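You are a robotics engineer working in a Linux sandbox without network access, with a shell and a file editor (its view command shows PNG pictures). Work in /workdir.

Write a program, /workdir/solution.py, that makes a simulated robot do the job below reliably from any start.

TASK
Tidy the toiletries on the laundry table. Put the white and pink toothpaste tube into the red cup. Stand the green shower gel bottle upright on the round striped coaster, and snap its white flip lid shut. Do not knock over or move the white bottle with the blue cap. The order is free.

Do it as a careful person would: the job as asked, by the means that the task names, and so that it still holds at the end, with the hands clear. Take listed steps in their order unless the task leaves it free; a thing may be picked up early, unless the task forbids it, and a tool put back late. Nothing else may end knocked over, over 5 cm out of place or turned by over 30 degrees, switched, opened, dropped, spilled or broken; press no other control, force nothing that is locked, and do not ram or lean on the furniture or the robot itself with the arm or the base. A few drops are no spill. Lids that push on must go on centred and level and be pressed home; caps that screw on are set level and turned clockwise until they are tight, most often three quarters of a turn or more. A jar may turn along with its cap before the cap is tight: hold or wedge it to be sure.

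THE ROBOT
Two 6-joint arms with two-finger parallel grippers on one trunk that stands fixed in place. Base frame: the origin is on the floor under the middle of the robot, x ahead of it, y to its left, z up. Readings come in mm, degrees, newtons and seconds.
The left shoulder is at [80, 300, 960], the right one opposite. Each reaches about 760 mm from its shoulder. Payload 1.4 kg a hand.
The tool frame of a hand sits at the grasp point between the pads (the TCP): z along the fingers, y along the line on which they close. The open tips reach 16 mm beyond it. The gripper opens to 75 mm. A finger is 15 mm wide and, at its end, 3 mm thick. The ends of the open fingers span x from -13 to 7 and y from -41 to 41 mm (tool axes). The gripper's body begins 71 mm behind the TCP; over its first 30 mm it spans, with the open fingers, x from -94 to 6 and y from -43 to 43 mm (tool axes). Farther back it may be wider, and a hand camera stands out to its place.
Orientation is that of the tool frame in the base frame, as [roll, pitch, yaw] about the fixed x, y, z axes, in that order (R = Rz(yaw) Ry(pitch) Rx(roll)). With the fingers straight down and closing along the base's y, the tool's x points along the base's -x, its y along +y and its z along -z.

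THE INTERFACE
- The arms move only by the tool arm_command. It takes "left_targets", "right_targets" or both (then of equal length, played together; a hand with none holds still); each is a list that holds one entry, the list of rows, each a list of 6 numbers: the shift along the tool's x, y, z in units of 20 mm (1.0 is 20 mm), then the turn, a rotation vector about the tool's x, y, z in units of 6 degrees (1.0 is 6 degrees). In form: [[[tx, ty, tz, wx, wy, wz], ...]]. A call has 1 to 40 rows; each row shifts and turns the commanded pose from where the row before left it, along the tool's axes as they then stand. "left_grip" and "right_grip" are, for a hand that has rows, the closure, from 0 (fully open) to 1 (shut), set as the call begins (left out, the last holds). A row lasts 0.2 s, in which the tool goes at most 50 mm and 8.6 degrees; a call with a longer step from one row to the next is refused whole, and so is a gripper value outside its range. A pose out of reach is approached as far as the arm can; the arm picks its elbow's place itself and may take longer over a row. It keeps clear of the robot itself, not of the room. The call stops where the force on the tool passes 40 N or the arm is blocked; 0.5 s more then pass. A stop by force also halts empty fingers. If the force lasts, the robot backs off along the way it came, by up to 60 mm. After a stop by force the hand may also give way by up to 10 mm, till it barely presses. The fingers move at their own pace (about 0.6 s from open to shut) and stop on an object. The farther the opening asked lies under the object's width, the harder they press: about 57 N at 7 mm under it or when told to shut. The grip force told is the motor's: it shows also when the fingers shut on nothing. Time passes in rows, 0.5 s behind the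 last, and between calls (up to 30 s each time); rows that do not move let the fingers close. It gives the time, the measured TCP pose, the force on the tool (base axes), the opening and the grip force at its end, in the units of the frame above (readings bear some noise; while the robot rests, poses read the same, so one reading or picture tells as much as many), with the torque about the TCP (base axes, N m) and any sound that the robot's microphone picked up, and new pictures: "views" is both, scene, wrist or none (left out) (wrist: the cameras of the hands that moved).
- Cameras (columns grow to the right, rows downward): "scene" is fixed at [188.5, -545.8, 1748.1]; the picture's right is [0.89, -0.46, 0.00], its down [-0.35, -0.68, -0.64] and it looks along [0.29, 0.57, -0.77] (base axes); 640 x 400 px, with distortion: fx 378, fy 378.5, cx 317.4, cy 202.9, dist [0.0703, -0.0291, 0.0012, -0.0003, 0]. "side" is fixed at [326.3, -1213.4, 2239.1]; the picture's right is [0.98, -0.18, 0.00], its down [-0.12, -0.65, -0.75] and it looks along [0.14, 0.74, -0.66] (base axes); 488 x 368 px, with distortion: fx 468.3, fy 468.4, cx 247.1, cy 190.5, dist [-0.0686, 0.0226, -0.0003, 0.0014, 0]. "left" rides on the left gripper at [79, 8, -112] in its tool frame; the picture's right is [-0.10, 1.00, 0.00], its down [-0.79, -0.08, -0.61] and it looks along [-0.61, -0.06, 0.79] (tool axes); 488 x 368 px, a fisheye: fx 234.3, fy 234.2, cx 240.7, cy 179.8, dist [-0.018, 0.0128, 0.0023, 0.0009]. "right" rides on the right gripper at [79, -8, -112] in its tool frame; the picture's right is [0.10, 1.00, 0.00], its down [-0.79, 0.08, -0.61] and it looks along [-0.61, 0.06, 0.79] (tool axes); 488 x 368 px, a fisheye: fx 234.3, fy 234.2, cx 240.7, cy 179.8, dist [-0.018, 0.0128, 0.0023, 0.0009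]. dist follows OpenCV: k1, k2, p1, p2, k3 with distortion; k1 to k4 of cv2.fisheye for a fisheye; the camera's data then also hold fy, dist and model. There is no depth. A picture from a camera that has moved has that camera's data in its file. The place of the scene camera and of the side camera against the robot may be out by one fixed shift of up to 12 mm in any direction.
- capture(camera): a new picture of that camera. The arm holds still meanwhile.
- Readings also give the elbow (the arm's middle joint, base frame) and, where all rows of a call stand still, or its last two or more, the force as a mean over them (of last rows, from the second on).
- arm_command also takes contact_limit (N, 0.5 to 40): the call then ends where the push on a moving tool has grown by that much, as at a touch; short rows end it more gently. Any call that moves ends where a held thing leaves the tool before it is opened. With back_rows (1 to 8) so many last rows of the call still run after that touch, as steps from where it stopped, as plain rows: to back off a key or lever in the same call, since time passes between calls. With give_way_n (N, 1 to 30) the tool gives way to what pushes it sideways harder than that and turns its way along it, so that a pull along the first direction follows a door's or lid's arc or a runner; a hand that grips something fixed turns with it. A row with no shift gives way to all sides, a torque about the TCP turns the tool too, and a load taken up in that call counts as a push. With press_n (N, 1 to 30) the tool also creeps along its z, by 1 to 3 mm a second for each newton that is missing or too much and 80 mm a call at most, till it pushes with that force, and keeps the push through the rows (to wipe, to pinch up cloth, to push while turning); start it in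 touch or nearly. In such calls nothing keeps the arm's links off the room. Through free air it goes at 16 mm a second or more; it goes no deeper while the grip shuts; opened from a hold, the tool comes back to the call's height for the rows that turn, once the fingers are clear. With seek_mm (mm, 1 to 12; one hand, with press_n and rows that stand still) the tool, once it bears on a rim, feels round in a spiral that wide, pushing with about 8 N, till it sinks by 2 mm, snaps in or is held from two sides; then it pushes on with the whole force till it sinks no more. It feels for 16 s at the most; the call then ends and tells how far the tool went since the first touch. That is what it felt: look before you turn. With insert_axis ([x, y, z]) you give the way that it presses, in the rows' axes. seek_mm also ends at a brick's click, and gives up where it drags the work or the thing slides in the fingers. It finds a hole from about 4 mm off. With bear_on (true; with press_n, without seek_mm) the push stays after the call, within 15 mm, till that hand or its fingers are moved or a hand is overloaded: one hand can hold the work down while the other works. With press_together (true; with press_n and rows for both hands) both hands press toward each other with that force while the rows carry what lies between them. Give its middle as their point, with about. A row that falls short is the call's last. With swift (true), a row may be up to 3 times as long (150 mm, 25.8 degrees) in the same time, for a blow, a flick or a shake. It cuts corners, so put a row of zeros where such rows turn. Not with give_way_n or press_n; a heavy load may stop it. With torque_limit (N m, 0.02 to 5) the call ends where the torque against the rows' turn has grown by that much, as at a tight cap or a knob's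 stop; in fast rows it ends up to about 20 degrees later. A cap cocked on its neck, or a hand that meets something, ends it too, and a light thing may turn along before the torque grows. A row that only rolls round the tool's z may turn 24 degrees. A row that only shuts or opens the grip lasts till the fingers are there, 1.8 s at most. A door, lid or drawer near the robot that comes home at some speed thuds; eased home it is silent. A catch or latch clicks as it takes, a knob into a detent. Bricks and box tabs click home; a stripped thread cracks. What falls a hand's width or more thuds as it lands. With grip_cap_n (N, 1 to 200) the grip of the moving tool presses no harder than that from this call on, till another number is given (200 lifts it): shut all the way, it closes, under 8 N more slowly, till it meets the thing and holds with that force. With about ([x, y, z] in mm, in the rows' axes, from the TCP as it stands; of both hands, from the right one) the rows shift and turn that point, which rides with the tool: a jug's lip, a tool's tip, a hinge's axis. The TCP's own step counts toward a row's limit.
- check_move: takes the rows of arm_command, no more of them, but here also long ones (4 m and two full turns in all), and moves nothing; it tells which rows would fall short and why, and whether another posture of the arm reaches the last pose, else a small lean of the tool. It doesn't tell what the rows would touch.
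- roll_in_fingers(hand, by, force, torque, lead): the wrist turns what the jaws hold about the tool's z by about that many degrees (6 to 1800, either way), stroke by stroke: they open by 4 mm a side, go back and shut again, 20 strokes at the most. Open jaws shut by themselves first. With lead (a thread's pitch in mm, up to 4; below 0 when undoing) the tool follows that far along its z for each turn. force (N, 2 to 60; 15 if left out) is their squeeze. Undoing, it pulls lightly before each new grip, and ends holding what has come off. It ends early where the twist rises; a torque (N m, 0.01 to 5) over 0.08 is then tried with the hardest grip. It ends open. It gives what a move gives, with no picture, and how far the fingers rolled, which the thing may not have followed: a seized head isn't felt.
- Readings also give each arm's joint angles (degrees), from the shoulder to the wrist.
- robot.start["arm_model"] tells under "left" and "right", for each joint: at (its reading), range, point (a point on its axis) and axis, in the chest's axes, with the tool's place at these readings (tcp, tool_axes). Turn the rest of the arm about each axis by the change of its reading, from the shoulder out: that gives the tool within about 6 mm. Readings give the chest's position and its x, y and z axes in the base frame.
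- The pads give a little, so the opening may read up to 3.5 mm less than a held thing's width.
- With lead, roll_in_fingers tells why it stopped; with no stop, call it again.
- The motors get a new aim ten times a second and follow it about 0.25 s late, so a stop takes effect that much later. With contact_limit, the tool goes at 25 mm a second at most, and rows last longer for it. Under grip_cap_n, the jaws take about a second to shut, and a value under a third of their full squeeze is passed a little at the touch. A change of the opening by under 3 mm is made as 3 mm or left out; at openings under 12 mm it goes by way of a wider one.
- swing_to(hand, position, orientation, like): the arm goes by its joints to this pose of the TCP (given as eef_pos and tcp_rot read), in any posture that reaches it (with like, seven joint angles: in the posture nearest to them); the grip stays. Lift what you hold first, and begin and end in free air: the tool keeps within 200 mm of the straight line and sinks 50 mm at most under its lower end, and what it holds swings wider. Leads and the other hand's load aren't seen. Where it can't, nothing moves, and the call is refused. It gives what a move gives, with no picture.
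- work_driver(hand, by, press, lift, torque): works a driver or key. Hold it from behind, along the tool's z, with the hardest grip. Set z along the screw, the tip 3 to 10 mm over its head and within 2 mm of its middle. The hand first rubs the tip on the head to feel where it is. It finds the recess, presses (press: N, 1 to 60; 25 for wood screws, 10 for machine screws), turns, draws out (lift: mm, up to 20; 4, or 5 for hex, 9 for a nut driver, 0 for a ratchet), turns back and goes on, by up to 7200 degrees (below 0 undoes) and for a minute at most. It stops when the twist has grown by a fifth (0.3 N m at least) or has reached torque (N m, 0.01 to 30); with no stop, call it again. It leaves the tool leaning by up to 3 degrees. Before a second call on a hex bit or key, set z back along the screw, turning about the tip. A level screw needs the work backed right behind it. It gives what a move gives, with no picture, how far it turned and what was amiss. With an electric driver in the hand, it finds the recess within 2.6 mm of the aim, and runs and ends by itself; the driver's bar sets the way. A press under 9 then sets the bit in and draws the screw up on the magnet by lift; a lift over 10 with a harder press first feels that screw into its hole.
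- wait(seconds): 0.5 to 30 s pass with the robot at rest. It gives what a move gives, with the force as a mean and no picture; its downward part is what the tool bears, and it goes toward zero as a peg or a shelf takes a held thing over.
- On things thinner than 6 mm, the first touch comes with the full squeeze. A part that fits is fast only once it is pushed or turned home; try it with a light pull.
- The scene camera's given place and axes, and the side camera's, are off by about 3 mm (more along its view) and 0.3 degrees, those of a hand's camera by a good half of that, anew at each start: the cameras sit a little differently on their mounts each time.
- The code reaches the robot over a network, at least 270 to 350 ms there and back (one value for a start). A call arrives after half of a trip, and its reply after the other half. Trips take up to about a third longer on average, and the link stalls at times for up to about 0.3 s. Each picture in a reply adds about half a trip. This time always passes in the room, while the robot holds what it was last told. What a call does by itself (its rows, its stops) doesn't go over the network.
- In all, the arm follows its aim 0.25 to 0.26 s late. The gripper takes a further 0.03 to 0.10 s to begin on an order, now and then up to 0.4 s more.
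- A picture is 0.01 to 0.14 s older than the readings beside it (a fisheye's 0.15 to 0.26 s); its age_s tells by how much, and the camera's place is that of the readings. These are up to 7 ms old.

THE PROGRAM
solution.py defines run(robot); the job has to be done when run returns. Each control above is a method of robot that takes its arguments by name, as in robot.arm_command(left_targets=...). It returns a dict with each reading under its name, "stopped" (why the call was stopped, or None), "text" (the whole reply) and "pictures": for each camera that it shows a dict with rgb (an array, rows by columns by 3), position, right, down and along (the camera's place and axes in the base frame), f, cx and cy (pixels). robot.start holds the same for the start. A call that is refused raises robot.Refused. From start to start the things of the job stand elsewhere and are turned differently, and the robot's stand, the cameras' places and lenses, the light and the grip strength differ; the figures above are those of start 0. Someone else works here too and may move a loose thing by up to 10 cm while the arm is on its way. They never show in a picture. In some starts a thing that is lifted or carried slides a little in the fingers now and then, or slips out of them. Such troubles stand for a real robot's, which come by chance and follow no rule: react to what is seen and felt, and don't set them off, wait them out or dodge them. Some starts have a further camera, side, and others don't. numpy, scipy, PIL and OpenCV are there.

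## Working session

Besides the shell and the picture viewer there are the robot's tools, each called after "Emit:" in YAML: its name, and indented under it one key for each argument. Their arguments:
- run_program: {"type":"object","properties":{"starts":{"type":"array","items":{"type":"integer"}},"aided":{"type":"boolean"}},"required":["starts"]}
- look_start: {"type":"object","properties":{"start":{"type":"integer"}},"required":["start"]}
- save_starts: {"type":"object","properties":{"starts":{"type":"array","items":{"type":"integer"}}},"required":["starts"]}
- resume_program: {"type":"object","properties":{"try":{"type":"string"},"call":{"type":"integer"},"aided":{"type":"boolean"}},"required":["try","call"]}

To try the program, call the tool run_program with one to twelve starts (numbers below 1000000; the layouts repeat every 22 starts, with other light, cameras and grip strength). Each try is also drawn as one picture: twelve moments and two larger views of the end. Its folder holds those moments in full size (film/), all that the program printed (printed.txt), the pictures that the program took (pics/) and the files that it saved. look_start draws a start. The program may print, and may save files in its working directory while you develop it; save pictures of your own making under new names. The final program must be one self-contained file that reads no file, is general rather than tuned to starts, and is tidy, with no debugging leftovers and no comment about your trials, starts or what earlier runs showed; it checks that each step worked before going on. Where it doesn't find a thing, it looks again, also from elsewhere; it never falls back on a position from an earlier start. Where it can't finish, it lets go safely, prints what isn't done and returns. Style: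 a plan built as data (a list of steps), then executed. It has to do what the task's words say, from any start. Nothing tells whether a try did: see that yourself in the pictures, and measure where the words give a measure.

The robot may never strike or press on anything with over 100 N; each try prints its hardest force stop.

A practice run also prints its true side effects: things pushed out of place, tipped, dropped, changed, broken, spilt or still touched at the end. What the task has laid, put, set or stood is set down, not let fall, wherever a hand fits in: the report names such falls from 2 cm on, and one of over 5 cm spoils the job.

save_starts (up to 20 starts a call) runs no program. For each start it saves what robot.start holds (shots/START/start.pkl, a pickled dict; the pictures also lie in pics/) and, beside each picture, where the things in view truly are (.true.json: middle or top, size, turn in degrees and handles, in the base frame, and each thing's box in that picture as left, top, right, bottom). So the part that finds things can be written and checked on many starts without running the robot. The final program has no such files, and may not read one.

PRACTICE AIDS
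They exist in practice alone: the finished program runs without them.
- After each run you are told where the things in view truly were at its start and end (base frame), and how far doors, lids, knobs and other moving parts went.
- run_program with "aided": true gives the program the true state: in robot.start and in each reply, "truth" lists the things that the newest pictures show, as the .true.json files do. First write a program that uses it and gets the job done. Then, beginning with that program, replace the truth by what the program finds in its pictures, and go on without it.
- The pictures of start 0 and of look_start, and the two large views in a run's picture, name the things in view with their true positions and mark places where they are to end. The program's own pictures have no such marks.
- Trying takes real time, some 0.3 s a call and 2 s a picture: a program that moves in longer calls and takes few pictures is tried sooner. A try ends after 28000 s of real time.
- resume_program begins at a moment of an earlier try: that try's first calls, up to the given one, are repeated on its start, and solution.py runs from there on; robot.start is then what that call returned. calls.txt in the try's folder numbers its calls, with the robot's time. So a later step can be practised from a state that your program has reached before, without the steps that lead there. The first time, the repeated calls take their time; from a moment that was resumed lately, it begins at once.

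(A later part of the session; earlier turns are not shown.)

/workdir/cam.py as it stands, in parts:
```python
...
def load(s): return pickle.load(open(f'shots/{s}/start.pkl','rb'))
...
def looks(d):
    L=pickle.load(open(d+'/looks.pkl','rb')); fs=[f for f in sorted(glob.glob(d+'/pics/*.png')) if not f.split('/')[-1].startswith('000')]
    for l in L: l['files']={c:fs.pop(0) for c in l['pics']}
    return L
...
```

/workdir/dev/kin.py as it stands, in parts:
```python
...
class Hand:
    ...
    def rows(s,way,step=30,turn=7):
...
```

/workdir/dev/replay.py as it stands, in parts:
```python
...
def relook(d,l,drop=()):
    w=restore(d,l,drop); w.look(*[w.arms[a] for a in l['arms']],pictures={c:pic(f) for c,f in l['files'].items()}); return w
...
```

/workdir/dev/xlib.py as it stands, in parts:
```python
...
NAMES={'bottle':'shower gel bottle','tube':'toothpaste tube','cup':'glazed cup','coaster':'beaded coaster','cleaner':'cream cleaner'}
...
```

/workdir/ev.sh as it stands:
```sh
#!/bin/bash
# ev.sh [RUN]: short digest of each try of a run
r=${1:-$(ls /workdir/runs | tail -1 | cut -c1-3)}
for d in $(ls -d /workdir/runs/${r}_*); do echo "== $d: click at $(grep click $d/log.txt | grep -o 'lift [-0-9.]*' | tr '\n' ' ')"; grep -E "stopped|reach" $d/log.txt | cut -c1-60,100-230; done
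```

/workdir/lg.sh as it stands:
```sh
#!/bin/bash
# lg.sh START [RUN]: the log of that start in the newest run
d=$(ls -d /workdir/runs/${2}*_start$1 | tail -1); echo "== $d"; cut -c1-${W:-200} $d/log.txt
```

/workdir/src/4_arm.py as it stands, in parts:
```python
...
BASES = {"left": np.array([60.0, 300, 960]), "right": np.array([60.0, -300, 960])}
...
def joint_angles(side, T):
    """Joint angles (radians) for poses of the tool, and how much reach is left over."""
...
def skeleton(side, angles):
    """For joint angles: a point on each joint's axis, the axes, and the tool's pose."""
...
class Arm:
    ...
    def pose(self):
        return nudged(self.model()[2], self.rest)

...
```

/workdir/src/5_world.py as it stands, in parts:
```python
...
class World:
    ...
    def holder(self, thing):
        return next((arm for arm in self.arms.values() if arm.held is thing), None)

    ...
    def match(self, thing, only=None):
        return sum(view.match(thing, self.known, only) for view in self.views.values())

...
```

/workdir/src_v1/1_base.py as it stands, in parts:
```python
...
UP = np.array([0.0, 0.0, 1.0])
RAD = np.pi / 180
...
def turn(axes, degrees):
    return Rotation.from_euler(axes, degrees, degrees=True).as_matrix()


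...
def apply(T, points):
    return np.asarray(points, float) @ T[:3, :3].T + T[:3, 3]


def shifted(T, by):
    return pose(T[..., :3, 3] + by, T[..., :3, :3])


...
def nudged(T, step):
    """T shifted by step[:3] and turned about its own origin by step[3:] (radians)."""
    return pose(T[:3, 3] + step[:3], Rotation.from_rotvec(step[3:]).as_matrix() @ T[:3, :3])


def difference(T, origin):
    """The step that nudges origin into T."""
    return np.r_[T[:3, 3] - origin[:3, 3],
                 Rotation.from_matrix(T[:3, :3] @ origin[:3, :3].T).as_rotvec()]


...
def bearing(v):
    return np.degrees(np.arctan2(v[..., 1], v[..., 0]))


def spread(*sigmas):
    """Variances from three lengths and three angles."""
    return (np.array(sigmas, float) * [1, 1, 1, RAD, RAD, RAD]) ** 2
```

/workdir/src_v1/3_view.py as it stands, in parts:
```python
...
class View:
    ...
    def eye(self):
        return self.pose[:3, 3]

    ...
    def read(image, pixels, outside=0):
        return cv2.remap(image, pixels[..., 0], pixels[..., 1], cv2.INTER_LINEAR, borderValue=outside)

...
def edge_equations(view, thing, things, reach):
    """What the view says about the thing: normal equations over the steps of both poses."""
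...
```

```bash
cd /workdir
./ev.sh 017; W=210 ./lg.sh 7
```

```text
== /workdir/runs/017_start4: click at lift -20 
== /workdir/runs/017_start6: click at lift -10 
== /workdir/runs/017_start7: click at lift -10 
== /workdir/runs/017_start8: click at lift -18 
== /workdir/runs/017_start7
LOOK0 #2  2.3s | cup 4 1 -1 | cle 4 1 -0 | bot 3 1 -1 l0/0 | coa 4 2 -0 | tub 3 0 0 l0/0 | lid 70/70.0
   l#3 t7 travel n2 [ 260  301 1130] e [-0.  1. -0.] 0.3 lift 0 Fz -3.0 op 74.9 0.0  
   r#4 t10 travel n1 [ 261 -301 1129] e [ 1. -1. -1.] 0.1 lift 0 Fz -2.7 op 74.9 0.1  
LOOK1 #8 lr 2.0s | cup 3 1 -0 | cle 3 1 -0 | bot 2 1 -1 l0/0 | coa 2 2 -0 | tub 2 1 0 l0/0 | lid 70/70.0
   l#9 t18 travel n1 [ 497   21 1133] e [-3. -2.  2.] 0.4 lift 0 Fz -4.2 op 0.0 45.6  
LOOK2 #12 l 3.9s | cup -7 4 -0 | cle -7 5 -0 | bot -8 3 -1 l1/0 | coa -9 5 -0 | tub -8 3 0 l0/0 | lid 60/70.0
   l#13 t25 travel n1 [ 486   16 1134] e [-1. -3. -2.] 0.4 lift 0 Fz 1.6 op 0.0 45.7  
LOOK3 #16 l 0.8s | cup -9 5 -0 | cle -9 5 -0 | bot -11 4 -1 l1/0 | coa -11 5 -0 | tub -9 4 0 l0/0 | lid 70/70.0
   l#17 t28 settle n1 [ 487   22 1122] e [ 0. -5. -9.] 1.5 lift 0 Fz 0.6 op 0.0 45.3  
   l#18 t30 settle n1 [ 487   27 1133] e [ 1. -0.  1.] 0.3 lift 0 Fz 2.2 op 0.0 45.4  
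   l#19 t33 fold_lid n7 [ 469  -29 1105] e [-2. -0.  3.] 0.4 lift 0 Fz 2.8 op 0.0 45.6  
   l#20 t34 settle n1 [ 470  -30 1101] e [-1. -1. -2.] 0.1 lift 0 Fz 0.3 op 0.0 45.3  
   l#21 t36 fold_lid n1 [ 470  -27 1128] e [-1.  2.  1.] 0.2 lift 0 Fz -1.0 op 0.0 45.4  
LOOK4 #24 l 0.7s | cup -10 5 -0 | cle -11 5 -0 | bot -12 4 -1 l1/0 | coa -12 5 -0 | tub -10 4 0 l0/0 | lid 5/6.9
   l#25 t42 travel n1 [ 480  -36 1120] e [1. 1. 1.] 0.7 lift 0 Fz -3.6 op 0.0 45.0  
LOOK5 #28 l 0.7s | cup -12 5 -0 | cle -13 5 -0 | bot -14 3 -1 l1/0 | coa -14 4 -0 | tub -12 3 0 l0/0 | lid 5/6.9
   l#29 t45 settle n1 [ 476  -38 1120] e [-1. -1.  1.] 0.7 lift 0 Fz -2.8 op 0.0 45.2  
   l#30 t46 settle n1 [ 478  -38 1121] e [ 1. -1.  1.] 0.3 lift 0 Fz 1.5 op 0.0 45.0  
   l#31 t48 settle n1 [ 478  -38 1118] e [ 1. -1. -2.] 0.2 lift 0 Fz 1.1 op 0.0 45.0  
   l#32 t49 press_lid n1 [ 478  -38 1096] e [ 1. -1. -7.] 0.9 lift 0 Fz 1.2 op 0.0 45.3  
   l#33 t50 settle n1 [ 477  -38 1101] e [-0. -1. -2.] 0.2 lift 0 Fz 0.3 op 0.0 45.6  
   l#34 t52 press_lid n1 [ 477  -38 1095] e [ 0. -0.  1.] 0.5 lift 0 Fz 2.4 op 0.0 45.5  
   l#35 t54 press_lid n1 [ 476  -38 1092] e [-1. -1. -2.] 0.6 lift -3 Fz 4.1 op 0.0 45.2  B[493, -31, 988] y-16 tilt 0 T[480, -182, 982] y28 tilt 0 lid 4.4 
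   l#36 t55 press_lid n1 [ 477  -38 1091] e [-0. -1. -3.] 0.4 lift -6 Fz 5.8 op 0.0 45.3  B[493, -31, 988] y-16 tilt 0 T[480, -182, 982] y28 tilt 0 lid 4.0 
   l#37 t57 press_lid n1 [ 477  -38 1090] e [-0. -1. -5.] 0.7 lift -8 Fz 7.3 op 0.0 45.3  B[493, -31, 988] y-16 tilt 0 T[480, -182, 982] y28 tilt 0 lid 3.8 
   l#38 t58 press_lid n1 [ 478  -37 1087] e [ 0. -0. -8.] 1.1 lift -10 Fz 9.7 op 0.0 45.1  B[493, -31, 988] y-16 tilt 0 T[480, -182, 982] y28 tilt 0 lid -0.0 heard: click
   l#39 t61 press_lid n1 [ 477  -38 1096] e [-0. -1.  1.] 0.5 lift 0 Fz 2.2 op 0.0 45.4  
   l#40 t62 press_lid n1 [ 475  -37 1122] e [-2. -0.  2.] 0.8 lift 0 Fz -2.7 op 0.0 45.6  
LOOK6 #43 l 0.5s | cup -13 4 -0 | cle -14 4 -0 | bot -15 3 -1 l1/0 | coa -15 4 -0 | tub -13 3 0 l0/0 | lid 0/-0.0
   l#44 t67 travel n2 [ 461   22 1075] e [ 0. -0. -5.] 0.5 lift 0 Fz 2.1 op 74.9 0.0  
LOOK7 #47 l 0.6s | cup -14 5 -0 | cle -14 5 -0 | bot -15 3 -1 l1/0 | coa -16 4 0 | tub -14 3 0 l0/0 | lid 0/-0.0
   l#48 t71 settle n1 [ 461   21 1080] e [ 1. -1.  0.] 0.3 lift 0 Fz 2.6 op 74.9 0.1  
   l#49 t73 take_up n1 [ 470  -13 1065] e [-3. -0.  0.] 0.5 lift 0 Fz -2.3 op 74.9 0.0  
   l#50 t74 settle n1 [ 473  -14 1067] e [ 0. -1.  2.] 0.3 lift 0 Fz -0.1 op 74.9 0.0  
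   l#51 t76 take_up n1 [ 478  -34 1054] e [-3.  0. -0.] 0.2 lift 0 Fz -1.8 op 74.9 0.1  
   l#52 t77 settle n1 [ 481  -36 1056] e [ 0. -1.  2.] 0.2 lift 0 Fz -0.7 op 74.9 0.1  
   l#53 t78 settle n1 [ 481  -35 1057] e [ 1. -1.  2.] 0.3 lift 0 Fz -0.2 op 74.9 0.0  
   l#54 t79 settle n1 [ 482  -34 1056] e [1. 0. 2.] 0.2 lift 0 Fz -0.2 op 74.9 0.0  
   l#56 t85 take_up n1 [ 482  -34 1079] e [-1.  1. -3.] 0.4 lift 2 Fz -7.2 op 37.1 40.2  B[490, -30, 1008] y-16 tilt 1 lid 0.0 
LOOK8 #59 l 1.2s | cup -13 5 -0 | cle -14 5 -0 | bot -15 5 -0 l2/0 | coa -15 4 0 | tub -14 3 0 l0/0 | lid 0/0.0
   l#60 t93 travel n1 [ 566  213 1091] e [-1.  1.  1.] 0.2 lift 2 Fz -3.9 op 37.1 40.9  B[575, 204, 1024] y79 tilt 1 lid 0.0 
LOOK9 #63 l 1.4s | cup -14 4 -0 | cle -15 4 -1 | bot -18 2 -2 l2/1 | coa -17 3 0 | tub -14 3 0 l0/0 | lid 0/0.0
   l#64 t97 settle n1 [ 566  212 1080] e [  3.   0. -12.] 2.3 lift 2 Fz -2.2 op 37.1 41.0  B[574, 206, 1009] y79 tilt 2 lid 0.0 
   l#65 t98 settle n1 [ 562  213 1089] e [-0.  1. -2.] 0.7 lift 2 Fz 0.0 op 37.1 41.0  B[572, 206, 1019] y79 tilt 0 lid 0.0 
   l#66 t100 settle n1 [ 563  211 1090] e [ 1.  0. -2.] 0.2 lift 2 Fz -1.9 op 37.1 40.7  B[574, 206, 1019] y79 tilt 1 lid 0.0 
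   l#67 t101 set_down n1 [ 562  212 1072] e [-0.  0. -3.] 0.7 lift 2 Fz -0.8 op 37.1 40.5  B[572, 206, 1001] y79 tilt 0 lid 0.0 
   l#68 t102 settle n1 [ 563  211 1073] e [ 1. -1. -2.] 0.1 lift 2 Fz 0.0 op 37.1 40.6  B[574, 206, 1002] y79 tilt 1 lid 0.0 
   l#69 t104 set_down n1 [ 563  212 1064] e [ 1.  1. -1.] 0.6 lift 0 Fz 3.3 op 37.1 40.9  B[573, 206, 996] y79 tilt 0 lid 0.0 
   l#70 t106 set_down n0 [ 563  213 1064] e [0. 0. 0.] 0.0 lift 0 Fz -2.2 op 37.1 40.9  B[572, 206, 996] y79 tilt 0 lid -0.0 
   l#72 t110 set_down n1 [ 510  186 1091] e [ 2. -2. -1.] 0.2 lift 0 Fz 1.1 op 74.9 0.1  
LOOK10 #75 l 0.5s | cup -14 4 -0 | cle -15 4 -1 | bot -18 2 -1 l1/0 | coa -17 3 0 | tub -14 2 0 l0/0 | lid 0/-0.0
   l#76 t116 travel n2 [ 259  301 1130] e [-1.  1.  0.] 0.2 lift 0 Fz -2.5 op 74.9 0.1  
   r#77 t119 travel n1 [ 410 -210 1028] e [-2.  1. -1.] 0.4 lift 0 Fz 1.9 op 74.9 0.0  
LOOK11 #80 r 2.7s | cup -12 6 -0 | cle -13 6 -0 | bot -15 3 -0 l0/0 | coa -15 4 0 | tub -12 3 0 l0/0 | lid 0/-0.0
   r#81 t124 travel n1 [ 411 -212 1025] e [-3. -1. -4.] 0.4 lift 0 Fz -1.9 op 74.9 0.0  
LOOK12 #84 r 0.5s | cup -11 7 -0 | cle -13 6 -0 | bot -15 4 -0 l0/0 | coa -14 5 0 | tub -11 3 0 l0/0 | lid 0/-0.0
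   r#85 t128 settle n1 [ 414 -211 1027] e [-1. -1. -1.] 0.3 lift 0 Fz -1.6 op 74.9 0.0  
   r#86 t130 take_up n1 [ 447 -191 1017] e [-1.  0. -1.] 0.2 lift 0 Fz -2.0 op 74.9 0.1  
   r#87 t132 take_up n1 [ 467 -178 1009] e [-2.  0. -3.] 0.6 lift 0 Fz -1.0 op 74.9 0.2  
   r#88 t133 settle n1 [ 470 -178 1013] e [1. 1. 1.] 0.1 lift 0 Fz 0.0 op 74.9 0.0  
   r#90 t140 take_up n1 [ 469 -179 1032] e [-3. -1. -7.] 1.2 lift 1 Fz -4.5 op 19.2 15.6  T[478, -183, 1000] y27 tilt 1 lid -0.0 
LOOK13 #93 r 0.9s | cup -11 7 -0 | cle -13 7 -0 | bot -14 4 -0 l0/0 | coa -14 5 0 | tub -10 2 2 l1/1 | lid 0/-0.0
   r#94 t148 travel n2 [ 731 -109 1123] e [-1. -0.  6.] 0.5 lift 1 Fz 2.2 op 19.2 15.4  T[739, -117, 1074] y16 tilt 7 lid -0.0 
LOOK14 #97 r 0.9s | cup -9 8 -0 | cle -11 8 -0 | bot -13 5 -0 l0/0 | coa -13 6 0 | tub -8 6 21 l8/6 | lid 0/-0.0
   r#98 t151 settle n1 [ 734 -109 1113] e [-1. -1. -4.] 0.5 lift 1 Fz -1.6 op 19.2 15.5  T[740, -115, 1065] y15 tilt 6 lid -0.0 
   r#99 t152 settle n1 [ 734 -107 1114] e [-0. -0. -3.] 0.4 lift 1 Fz -5.5 op 19.2 15.5  T[740, -114, 1067] y15 tilt 6 lid -0.0 
   r#100 t154 settle n1 [ 734 -108 1117] e [ 0. -1.  0.] 0.1 lift 1 Fz -3.1 op 19.2 15.6  T[740, -114, 1069] y15 tilt 6 lid -0.0 
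   r#101 t157 set_down n1 [ 747 -104 1035] e [-1. -0. 11.] 1.0 lift 1 Fz 0.9 op 19.2 15.7  T[752, -111, 989] y15 tilt 6 lid -0.0 
   r#102 t158 settle n1 [ 747 -104 1035] e [-1. -0. 10.] 1.5 lift 1 Fz 2.2 op 18.9 15.5  T[752, -111, 989] y15 tilt 6 lid -0.0 
   r#103 t160 settle n1 [ 748 -103 1035] e [ 0.  0. 10.] 1.5 lift 1 Fz 1.0 op 18.9 15.0  T[753, -110, 989] y15 tilt 6 lid -0.0 
   r#104 t161 settle n1 [ 748 -103 1035] e [ 0.  0. 10.] 1.5 lift 1 Fz 1.0 op 18.9 15.3  T[753, -110, 989] y15 tilt 6 lid -0.0 
   r#105 t163 set_down n1 [ 749 -103 1034] e [ 1.  0. 19.] 2.5 lift 0 Fz 2.5 op 18.9 15.2  T[754, -110, 989] y16 tilt 5 lid -0.0 
   r#106 t164 set_down n0 [ 749 -103 1034] e [0. 0. 0.] 0.0 lift 0 Fz 0.0 op 18.9 15.5  T[754, -110, 989] y16 tilt 5 lid -0.0 
   r#108 t169 set_down n1 [ 688 -122 1036] e [ 2. -0. -8.] 0.7 lift 0 Fz -1.1 op 59.1 0.0  
LOOK15 #111 r 2.1s | cup? -9 8 -0 | cle -10 8 -0 | bot -13 5 -0 l0/0 | coa -12 5 0 | tub? -8 7 9 l8/0 | lid 0/-0.0
   r#112 t178 travel n1 [ 260 -299 1128] e [-0.  1. -2.] 0.7 lift 0 Fz -0.7 op 59.1 0.0  
LOOK16 #116 lr 3.5s | cup -9 9 -0 | cle -11 8 -0 | bot -13 6 -0 l0/0 | coa -12 6 0 | tub? -7 9 6 l6/0 | lid 0/-0.0
```

```bash
cd /workdir && cat dev/replay.py cam.py; ls runs | tail -30
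```

```text
# replay.py RUNDIR|START [look numbers]: re-runs looks from their snapshots with the present code
import sys,time; sys.path[:0]=['/workdir']
from cam import *
import glob as G, copy
for f in sorted(G.glob('/workdir/src/[1-9]*.py')): exec(compile(open(f).read(),f,'exec'))
exec(open('/workdir/dev/xlib.py').read())
src=open('/workdir/dev/log.py').read(); exec(src[src.index('def errs'):src.index('_look=World')])
class R0:
    def __init__(s,d): s.start=d
def restore(d,l,drop=()):
    st={'pictures':{c:pic(f'{d}/pics/000_{c}.png') for c in ('scene','side','left','right') if G.glob(f'{d}/pics/000_{c}.png')}}
    for a in ('left','right'): st.update({a+'_eef_pos':[300,0,900],a+'_tcp_rot':[0,0,0],a+'_opening':75})
    w=World(R0(st)); b=l['before']; w.doubt=b['doubt'].copy()
    for c in w.cameras: c.pose=b['cams'][c.name].copy()
    for n,t in w.things.items(): vars(t).update(copy.deepcopy(b['things'][n]))
    for n,a in w.arms.items():
        vars(a).update(copy.deepcopy(b['arms'][n])); a.held=a.held and w.things[a.held]
    w.cameras=[c for c in w.cameras if c.name not in drop]
    return w
def relook(d,l,drop=()):
    w=restore(d,l,drop); w.look(*[w.arms[a] for a in l['arms']],pictures={c:pic(f) for c,f in l['files'].items()}); return w
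def overlay(w,out,k=2):
    ims=[]
    for v in w.views.values():
        im=cv2.resize(np.ascontiguousarray(v.lens['rgb'][:,:,::-1]),None,fx=k,fy=k,interpolation=cv2.INTER_CUBIC)
        for t in w.known:
            P,o,off,sure,ln=v.edges(t,w.known,3)
            if len(P):
                for (x,y),su,of in zip(v.pixels(P),sure,off): cv2.circle(im,(int((x+.5)*k),int((y+.5)*k)),1,(0,255,0) if su>.3 and abs(of)<1.5 else (0,0,255),-1)
        ims.append(im)
    if out: sheet(ims,2,out)
    return ims
if __name__=='__main__':
    d=sys.argv[1] if '/' in sys.argv[1] else rundir(sys.argv[1]); L=looks(d)
    for k in [int(a) for a in sys.argv[2:] if a.isdigit()] or range(len(L)):
        t0=time.process_time(); w=relook(d,L[k],['side'] if 'x' in sys.argv else ()); print(k,''.join(a[0] for a in L[k]['arms']),'%.1fs'%(time.process_time()-t0),errs(w,L[k]['truth']))
        if 'v' in sys.argv: overlay(w,'/workdir/viz/o.png',1.4)
        if 'm' in sys.argv:
            for t in w.known: print('    ',t.name,[(*(int(x) for x in v.match(t,w.known)),*(int(x) for x in v.colour_match(t,w.known))) for v in w.views.values()])
import numpy as np, cv2, pickle, json, glob
def load(s): return pickle.load(open(f'shots/{s}/start.pkl','rb'))
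def truth(s):
    T={}
    for f in glob.glob(f'shots/{s}/pics/*.true.json'):
        for t in json.load(open(f))['things']: T[t['name']]=t
    return T
def proj(p,P):
    P=np.asarray(P,float); R=np.array([p['right'],p['down'],p['along']])
    c=(P-np.asarray(p['position']))@R.T
    k=p['dist']
    if p['model']=='fisheye':
        r=np.hypot(c[...,0],c[...,1])+1e-9; th=np.arctan2(r,c[...,2]); t2=th*th
        d=th*(1+t2*(k[0]+t2*(k[1]+t2*(k[2]+t2*k[3]))))/r
        x,y=c[...,0]*d,c[...,1]*d
    else:
        a,b=c[...,0]/c[...,2],c[...,1]/c[...,2]; r2=a*a+b*b; g=1+r2*(k[0]+r2*(k[1]+r2*k[4]))
        x=a*g+2*k[2]*a*b+k[3]*(r2+2*a*a); y=b*g+k[2]*(r2+2*b*b)+2*k[3]*a*b
    return np.stack([p['f']*x+p['cx'],p['fy']*y+p['cy']],-1)
def crop(im,c,h,w=None,k=4,gam=1.0):
    w=w or h
    M=np.array([[k,0,-k*(c[0]-w)],[0,k,-k*(c[1]-h)]],float)
    o=cv2.warpAffine(im,M,(int(2*w*k),int(2*h*k)),flags=cv2.INTER_CUBIC)
    if gam!=1: o=(255*(o/255.)**gam).astype(np.uint8)
    return o
def pic(f):
    p=json.load(open(f[:-4]+'.json')); p['rgb']=cv2.imread(f)[:,:,::-1].copy()
    for k in ('position','right','down','along','dist'): p[k]=np.array(p[k],float)
    return p
def sheet(ims,n,out,scale=1):
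    h=max(i.shape[0] for i in ims); w=max(i.shape[1] for i in ims)
    ims=[cv2.copyMakeBorder(i,0,h-i.shape[0],0,w-i.shape[1],0) for i in ims]
    while len(ims)%n: ims.append(np.zeros_like(ims[0]))
    o=np.vstack([np.hstack(ims[i:i+n]) for i in range(0,len(ims),n)])
    if scale!=1: o=cv2.resize(o,None,fx=scale,fy=scale,interpolation=cv2.INTER_AREA)
    cv2.imwrite(out,o)
def rectify(p,P,span,size=(300,560),up=(0,0,1.)):
    C=p['position']; d=np.asarray(P,float)-C; D=np.linalg.norm(d); d/=D
    r=np.cross(d,up); r/=np.linalg.norm(r); u=np.cross(r,d)
    k=span/size[1]
    x,y=np.meshgrid((np.arange(size[0])-size[0]/2)*k,(size[1]/2-np.arange(size[1]))*k)
    uv=proj(p,np.asarray(P)+x[...,None]*r+y[...,None]*u).astype(np.float32)
    return cv2.remap(p['rgb'][:,:,::-1],uv[...,0],uv[...,1],cv2.INTER_CUBIC)
def looks(d):
    L=pickle.load(open(d+'/looks.pkl','rb')); fs=[f for f in sorted(glob.glob(d+'/pics/*.png')) if not f.split('/')[-1].startswith('000')]
    for l in L: l['files']={c:fs.pop(0) for c in l['pics']}
    return L
def rundir(s,run=''): return sorted(glob.glob(f'/workdir/runs/{run}*_start{s}'))[-1]
010_start1
010_start2
011_start0
012_start10
012_start12
012_start3
012_start4
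012_start5
012_start6
012_start8
012_start9
013_start0
014_start1
014_start2
014_start3
014_start4
014_start5
014_start6
015_start1
015_start10
015_start4
015_start5
015_start7
015_start8
016_start3
016_start8
017_start4
017_start6
017_start7
017_start8
```

```bash
cd /workdir && export OPENBLAS_NUM_THREADS=1 && python3 dev/replay.py runs/017_start7 13 14 m v
```

```text
13 r 1.3s  | cup -11 7 -0 | cle -13 7 -0 | bot -14 4 -0 l0/0 | coa -14 5 0 | tub -10 2 2 l1/1 | lid 0/-0.0
     cup [(82, 175, 1481, 1691), (65, 130, 701, 824), (79, 132, 1983, 2034)]
     cleaner [(65, 70, 367, 373), (49, 51, 189, 195), (9, 13, 29, 33)]
     bottle [(172, 304, 720, 773), (89, 192, 304, 359), (187, 320, 1026, 1130)]
     coaster [(120, 128, 321, 469), (74, 87, 95, 228), (71, 96, 0, 0)]
     tube [(27, 129, 8, 73), (40, 115, 60, 89), (363, 702, 3057, 3166)]
14 r 1.3s  | cup -9 8 -0 | cle -11 8 -0 | bot -13 5 -0 l0/0 | coa -13 6 0 | tub -8 6 21 l8/6 | lid 0/-0.0
     cup [(43, 138, 695, 1047), (48, 115, 350, 567), (0, 0, 0, 0)]
     cleaner [(65, 70, 367, 373), (49, 51, 189, 195), (0, 77, 30, 653)]
     bottle [(171, 304, 720, 772), (91, 194, 305, 358), (0, 0, 0, 0)]
     coaster [(119, 128, 318, 461), (74, 87, 94, 228), (0, 0, 0, 0)]
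     tube [(7, 146, 38, 93), (14, 126, 48, 106), (376, 699, 3190, 3196)]
```

View /workdir/viz/o.png

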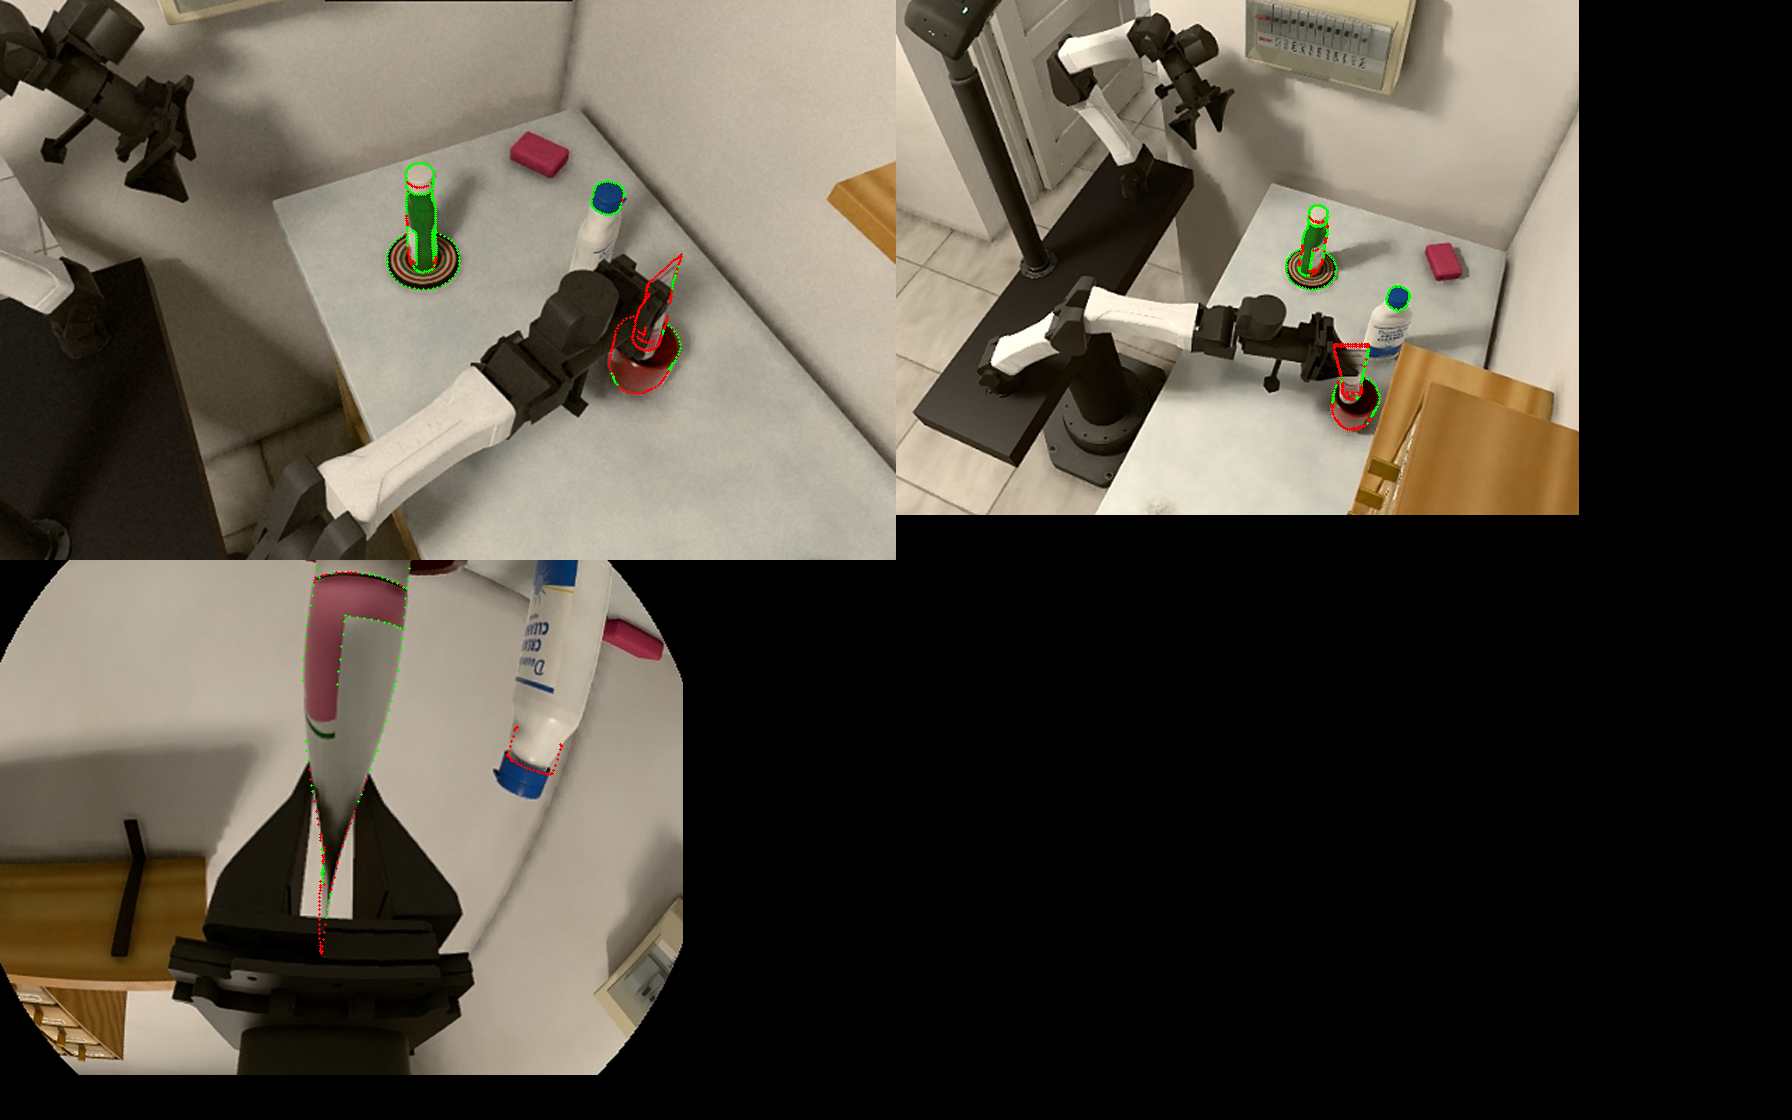

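```bash
cd /workdir && export OPENBLAS_NUM_THREADS=1
cat > dev/sag.py <<'E'
# true wrist camera poses (fitted to true things) for all logged looks -> viz/sag.pkl
import sys; sys.argv=sys.argv[:1]+sys.argv[1:]
exec(open('/workdir/dev/replay.py').read().split("if __name__")[0])
MID={'bottle':87.5,'tube':82.3,'cup':44.7,'coaster':4,'cleaner':103}
def one(d):
    out=[]; T={}
    for k,l in enumerate(looks(d)):
        T.update(l['truth'])
        if not l['arms'] or k==0: continue
        w=relook(d,l)
        use=[];errs_=[]
        for n,t in w.things.items():
            q=T.get(NAMES[n])
            if t.pose is None or q is None or w.holder(t) or q['tilt']>0 or t.lean>5 or NAMES[n] not in l['truth']: continue
            foot=np.array(q['centre'])-MID[n]*UP
            if np.linalg.norm(foot-t.place)>30: continue
            errs_.append(foot-t.place)
            yaw=bearing(t.pose[:3,0])
            t.pose=pose(foot,turn('z',yaw)); use.append(t)
        if len(use)<2: continue
        sh=np.median(errs_,0)
        for t in w.known:
            if t not in use: t.pose=shifted(t.pose,sh)
        for a in l['arms']:
            arm=w.arms[a]; v=w.views[arm]; first=shifted(v.pose,sh); best=None; free=spread(15,15,15,3,3,3)
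            for dz,px in ((0,0),(-15,0),(-15,3),(0,3),(0,-3)):
                v.pose=shifted(first,dz*UP)@pose(axes=turn('x',px))
                for reach in (20,14,10,6,4,3,3):
                    H,g=np.diag(1/free),-difference(v.pose,first)/free
                    for t in use:
                        mH,mg=edge_equations(v,t,w.known,reach); H,g=H+mH[6:,6:],g+mg[6:]
                    v.pose=nudged(v.pose,np.linalg.solve(H,g))
                m=sum(v.match(t,w.known) for t in use)
                if best is None or m[0]>best[0][0]: best=(m,v.pose,H-np.diag(1/free))
            out.append(dict(run=d,k=k,side=a,reading=arm.reading,mount=arm.mount,cam=best[1],H=best[2],match=best[0],held=arm.held and arm.held.name,n=len(use)))
    return out
for d in sys.argv[1:]:
    try: pickle.dump(one(d),open(d+'/sag.pkl','wb'))
    except Exception as e: print(d,repr(e))
E
ls -d runs/01[3457]_* > /tmp/rl; wc -l /tmp/rl; (time (xargs -a /tmp/rl -n 1 -P 2 python3 dev/sag.py)) 2>&1 | tail
```

```text
17 /tmp/rl

real	3m52.648s
user	7m19.687s
sys	0m4.744s
```

```bash
cd /workdir && export OPENBLAS_NUM_THREADS=1 && cat > dev/sag2.py <<'E'
import sys; sys.path[:0]=['/workdir']
from cam import *
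import glob as G
for f in sorted(G.glob('/workdir/src/[1-4]*.py')): exec(compile(open(f).read(),f,'exec'))
np.set_printoptions(precision=2,suppress=True,linewidth=200)
D=[o for f in sorted(G.glob('runs/*/sag.pkl')) for o in pickle.load(open(f,'rb'))]
print(len(D)); D=[o for o in D if o['match'][0]>60 and o['match'][0]>0.45*o['match'][1]]; print(len(D))
def feats(o):
    q=joint_angles(o['side'],o['reading'])[0]; P,A,T=skeleton(o['side'],q)
    cam=T@o['mount']; J=np.r_[np.cross(A,cam[:3,3]-P).T,A.T]
    tq=lambda p,upto: np.r_[np.cross(A,p-P)[:,2][:upto]*-1,np.zeros(6-upto)]   # torque of 1 N hanging at p
    return q,P,A,T,cam,J,tq
def model(o,mode):
    q,P,A,T,cam,J,tq=feats(o); F=[]
    if mode==1:
        w=tq(P[4],4); f=tq(P[3],3); u=tq(P[2],2); h=tq(apply(T,[-40,0,-120]),6)
        e=np.eye(6)
        F=[e[1]*h[1],e[1]*f[1],e[1]*u[1],e[2]*h[2],e[2]*f[2],e[3]*h[3],e[4]*h[4],e[5]*tq(apply(T,[0,0,0]),6)[5]]
    if mode==2:
        h=tq(apply(T,[-40,0,-120]),6); e=np.eye(6)
        F=[e[j]*h[j] for j in (1,2,3,4)]
    if mode in(3,):
        h=tq(apply(T,[-40,0,-120]),6); e=np.eye(6)
        F=[e[j]*h[j] for j in (1,2,3,4)]+[e[j]*(q[j]-[0,.3,1.7,0,0,0][j])*100 for j in range(6)]
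    return J,(J@np.array(F).T*RAD/100 if F else np.zeros((6,0))),difference(o['cam'],cam)
def solve(mode,show=False):
    keys=sorted({(o['run'].split('start')[1],o['side']) for o in D}); M=[model(o,mode) for o in D]; nf=M[0][1].shape[1]; n=nf+6*len(keys)
    wt=np.ones(len(D))
    for it in range(6):
        H=np.eye(n)*1e-6; H[nf:,nf:]+=np.eye(n-nf)/(4*RAD)**2; g=np.zeros(n); rows=[]
        for o,(J,F,e),w in zip(D,M,wt):
            S=np.zeros((6,n)); S[:,:nf]=F; k=nf+6*keys.index((o['run'].split('start')[1],o['side'])); S[:,k:k+6]=J
            W=np.linalg.inv(np.linalg.inv(o['H']+np.diag(1/spread(100,100,100,30,30,30)))*2+np.diag(spread(2,2,2,.4,.4,.4)))
            H+=w*S.T@W@S; g+=w*S.T@W@e; rows.append((S,W,e))
        x=np.linalg.solve(H,g); chi=np.array([(e-S@x)@W@(e-S@x) for S,W,e in rows]); wt=1/(1+chi/12)
    print('mode',mode,'chi median %.1f mean %.1f'%(np.median(chi),chi.mean()),'coef (deg/100mm)',x[:nf],'+-',np.sqrt(np.diag(np.linalg.inv(H))[:nf]))
    R=np.array([(e-S@x)/[1,1,1,RAD,RAD,RAD] for S,W,e in rows]); print('   rms',np.sqrt((R**2).mean(0)),'mad',1.48*np.median(abs(R),0))
    if show:
        off=x[nf:].reshape(-1,6)/RAD; print(' offsets mean',off.mean(0),'sd',off.std(0))
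    return x,R,chi,keys
if __name__=='__main__':
    for m in (0,2,1,3): solve(m,True)
E
python3 dev/sag2.py
```

```text
269
197
mode 0 chi median 2.1 mean 4.2 coef (deg/100mm) [] +- []
   rms [2.34 2.98 3.72 0.44 0.4  0.32] mad [2.08 2.28 2.17 0.33 0.3  0.25]
 offsets mean [ 0.03  0.37 -0.63  0.95  0.21  0.03] sd [0.76 1.66 1.43 1.9  1.33 1.98]
mode 2 chi median 1.7 mean 3.9 coef (deg/100mm) [ 0.04  0.08  0.87 -0.85] +- [0.03 0.15 0.29 0.3 ]
   rms [2.24 2.95 3.7  0.42 0.34 0.34] mad [1.99 2.24 2.07 0.29 0.22 0.27]
 offsets mean [ 0.04  0.21 -0.92  0.28  0.15  0.05] sd [0.76 1.66 1.44 1.87 1.32 1.99]
mode 1 chi median 1.8 mean 3.8 coef (deg/100mm) [ 0.22  0.01 -0.21  0.47 -0.89  0.58 -0.82 10.38] +- [0.36 0.57 0.3  0.59 0.8  0.43 0.3  3.45]
   rms [2.18 2.93 3.59 0.44 0.33 0.34] mad [2.   2.3  2.18 0.27 0.23 0.25]
 offsets mean [ 0.04 -0.35 -0.12  0.48  0.15  0.06] sd [0.76 1.65 1.41 1.84 1.32 1.87]
mode 3 chi median 1.6 mean 3.6 coef (deg/100mm) [ 0.22 -0.22  1.77  0.13 -0.28 -0.36  0.21  0.1   0.14 -0.91] +- [0.13 0.19 0.37 0.61 0.11 0.39 0.13 0.13 0.15 0.14]
   rms [2.15 2.82 3.54 0.42 0.33 0.31] mad [1.75 2.29 1.96 0.23 0.2  0.23]
 offsets mean [ 0.03 -0.49  0.07 -0.63  0.14 -0.05] sd [0.72 1.63 1.38 1.81 1.31 1.98]
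```

```bash
cd /workdir && export OPENBLAS_NUM_THREADS=1 && cat > /tmp/a.py <<'E'
exec(open('/workdir/dev/sag2.py').read().split("if __name__")[0])
x,R,chi,keys=solve(0)
off=dict(zip(keys,x.reshape(-1,6)/RAD))
for k in keys: print(k,off[k])
for o,r,c in zip(D,R,chi):
    if c>12 or (o['run'].endswith('017_start7') and o['side']=='right'): print(o['run'][5:],o['k'],o['side'],o['held'],o['n'],o['match'].round(),'r %.0f'%np.hypot(*(o['reading'][:2,3]-BASES[o['side']][:2])),r,'%.1f'%c,'sd',np.sqrt(np.diag(np.linalg.inv(o['H']+np.diag(1/spread(100,100,100,30,30,30)))))[:3])
L=looks('runs/017_start7')
for k in (2,11,12,13,14,15,16):
    b=L[k]['before']; a=b['arms']['right']; print(k,a['offsets']/RAD,a['rest'][:3],a['rest'][3:]/RAD,np.sqrt(np.diag(b['doubt'])[18:24])/RAD)
    q=joint_angles('right',a['reading'])[0]; P,A,T=skeleton('right',q); J=np.r_[np.cross(A,T[:3,3]-P).T,A.T]; print('    sd tcp',np.sqrt(np.diag(J@b['doubt'][18:24,18:24]@J.T))[:3],q/RAD)
E
python3 /tmp/a.py
```

```text
269
197
mode 0 chi median 2.1 mean 4.2 coef (deg/100mm) [] +- []
   rms [2.34 2.98 3.72 0.44 0.4  0.32] mad [2.08 2.28 2.17 0.33 0.3  0.25]
('0', 'left') [ 0.41  1.79 -2.04  2.57  1.48 -0.51]
('0', 'right') [-0.38 -1.19  0.14 -0.35  1.04 -0.59]
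('1', 'left') [ 0.96  2.53 -2.66  3.8  -0.36  3.89]
('1', 'right') [-0.51 -0.06 -0.3   0.06  0.89  3.77]
('10', 'left') [ 0.72  1.25 -0.18  2.05 -1.29  0.74]
('10', 'right') [-0.03  0.98 -1.31  1.34  0.09 -3.22]
('2', 'left') [-0.7   0.77 -0.68  0.79  2.23 -0.18]
('2', 'right') [-0.19 -0.18 -0.02 -0.36  0.49  2.02]
('3', 'left') [ 0.31  1.15 -1.04  2.06 -0.09 -2.4 ]
('3', 'right') [-0.7   1.4  -0.68  1.55  1.22 -1.02]
('4', 'left') [-0.67  1.4  -2.04  2.25  1.83  1.58]
('4', 'right') [-0.44  1.7  -2.14  1.94  0.56 -0.46]
('5', 'left') [ 0.62 -0.36  0.01 -0.19 -2.08 -0.91]
('5', 'right') [ 0.51 -0.94  0.51 -0.61 -1.76  2.04]
('6', 'left') [ 0.1  -1.37  1.71 -1.67 -0.38  0.67]
('6', 'right') [-0.75 -0.4   0.97 -0.76  2.66 -0.77]
('7', 'left') [ 2.24  4.52 -4.41  6.24 -2.21 -0.83]
('7', 'right') [ 0.37 -2.12  1.02 -2.06 -0.53  0.09]
('8', 'left') [-0.03 -0.7   0.8  -0.2  -0.01 -4.08]
('8', 'right') [-1.23 -2.64 -0.25  0.56  0.45  0.78]
013_start0 1 left None 5 [457. 824.] r 202 [ 2.63 -4.87 -8.21 -0.43  0.19  0.11] 14.7 sd [1.22 2.03 2.04]
013_start0 9 left bottle 4 [ 89. 150.] r 504 [  1.58 -15.24  -0.82  -0.32   0.51   0.49] 16.6 sd [11.13 12.16 20.29]
013_start0 10 left None 5 [443. 750.] r 446 [ 3.06 -5.33 -2.49 -0.73  0.31 -0.14] 13.9 sd [0.65 0.68 0.76]
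013_start0 15 left None 5 [403. 677.] r 212 [ 2.8  -7.11 -7.61 -0.65  0.33  0.29] 19.5 sd [1.75 2.15 2.28]
014_start1 1 left None 5 [301. 657.] r 200 [  4.59  -2.3  -10.45  -0.57  -0.38  -0.08] 13.7 sd [1.37 2.93 2.18]
014_start3 10 right None 5 [507. 769.] r 569 [ 4.69 -2.29  0.73 -1.19 -0.53  0.86] 13.7 sd [1.23 1.41 1.2 ]
015_start1 1 left None 5 [308. 660.] r 201 [  4.67  -1.98 -10.5   -0.55  -0.4   -0.03] 13.7 sd [1.35 2.91 2.16]
015_start1 5 left None 5 [299. 545.] r 466 [ 1.1  -7.17  3.01  0.3   1.13 -0.03] 14.7 sd [0.95 1.53 1.49]
015_start7 1 left None 5 [347. 754.] r 200 [  5.98  -3.97 -16.77   0.39  -0.14   0.35] 31.6 sd [1.91 2.25 2.88]
015_start7 6 left None 5 [331. 589.] r 543 [-3.42 -7.74  6.97  0.94  0.66 -0.95] 19.4 sd [0.95 1.41 0.99]
015_start7 7 left None 5 [292. 501.] r 542 [-4.43 -7.94  7.3   1.22  0.54 -0.32] 20.1 sd [0.9  1.45 0.84]
015_start7 15 right tube 4 [70. 79.] r 710 [ 0.26 -2.15 -4.81 -1.82  0.76  0.82] 22.3 sd [64.59 47.54 28.05]
015_start7 17 left None 3 [257. 531.] r 207 [  4.52  -5.58 -14.81   0.5   -0.08   0.42] 22.2 sd [2.37 3.88 2.98]
017_start7 1 left None 5 [342. 753.] r 200 [  6.16  -4.03 -16.99   0.36  -0.14   0.37] 32.5 sd [1.93 2.28 2.83]
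017_start7 1 right None 5 [376. 812.] r 201 [-1.21 -0.73  5.22 -0.06 -0.15 -0.08] 2.8 sd [1.44 1.43 2.57]
017_start7 5 left None 5 [299. 511.] r 543 [-2.73 -7.57  6.61  1.08  0.77 -1.1 ] 19.0 sd [0.94 1.41 1.  ]
017_start7 6 left None 5 [293. 512.] r 545 [-3.81 -6.15  7.5   0.99  0.24 -0.28] 16.0 sd [0.91 1.43 0.87]
017_start7 11 right None 5 [556. 980.] r 366 [-3.48  0.66  2.39 -0.01 -0.2  -0.41] 3.9 sd [1.1  0.37 0.79]
017_start7 12 right None 5 [ 613. 1055.] r 375 [-3.44  1.14  2.2   0.07 -0.16 -0.17] 3.7 sd [0.9  0.4  0.75]
017_start7 13 right tube 4 [351. 558.] r 440 [ 0.92 -2.88 -2.26  0.07 -0.15  0.32] 0.9 sd [4.09 3.39 3.18]
017_start7 14 right tube 4 [ 88. 164.] r 709 [-4.22  0.53 -4.77 -0.75  1.89 -0.1 ] 22.2 sd [15.38 10.5  20.36]
017_start7 16 left None 4 [276. 607.] r 210 [  4.15  -6.59 -13.37   0.59  -0.     0.38] 22.4 sd [2.08 2.27 2.77]
017_start7 16 right None 4 [286. 434.] r 211 [-0.01 -2.91  0.54  0.14 -0.42  0.04] 1.6 sd [ 8.64 11.73 12.85]
2 [ 0.05 -1.22 -0.94 -0.99 -0.34 -0.2 ] [-0.    0.07  0.03] [-0.02 -0.02 -0.  ] [1.39 1.08 1.11 1.16 1.05 1.21]
    sd tcp [5.72 3.25 3.1 ] [-11.04 -29.05  95.12  78.12  19.32 -24.63]
11 [-0.85 -3.58 -0.27  1.05  0.32 -1.27] [-0.    0.07  0.03] [-0.02 -0.02 -0.  ] [1.15 0.8  1.08 0.94 0.95 0.98]
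    sd tcp [3.36 5.7  3.67] [  4.57 -21.85 143.98 -12.48  25.3   -5.98]
12 [ 0.9  -4.66  1.96 -0.65 -0.72  0.19] [-3.8   0.49  0.2 ] [-0.04  0.03 -0.01] [0.54 0.68 0.62 0.61 0.58 0.42]
    sd tcp [2.42 2.59 1.88] [  2.47 -19.42 141.52 -11.68  26.18  -7.77]
13 [ 1.1  -4.87  2.22 -0.74 -0.82  0.3 ] [-2.72  0.61  0.08] [-0.02  0.07  0.1 ] [0.46 0.65 0.54 0.54 0.5  0.34]
    sd tcp [2.41 2.68 1.82] [  8.32  -4.67 129.57 -14.96  20.31  -5.9 ]
14 [ 1.14 -4.63  2.24 -0.79 -0.82  0.21] [-0.6   0.59 -3.08] [-0.32  0.38  0.07] [0.39 0.58 0.5  0.51 0.44 0.28]
    sd tcp [1.88 3.94 3.59] [14.27 54.2  36.61  9.15  2.99 -1.6 ]
15 [ 1.02 -3.98  1.83 -0.86 -0.6   0.06] [-1.7  -1.01 -1.74] [-0.09  0.1  -0.02] [0.28 0.47 0.46 0.49 0.37 0.26]
    sd tcp [1.47 2.68 2.48] [ 14.75  40.5   81.22 -23.38   1.26  -1.23]
16 [ 1.18 -3.82  1.78 -0.93 -0.7   0.07] [-1.03  2.53 -0.89] [-0.16  0.07  0.35] [0.24 0.41 0.44 0.48 0.34 0.24]
    sd tcp [2.33 0.83 1.1 ] [-12.08 -25.89  93.99  78.41  19.46 -23.93]
```

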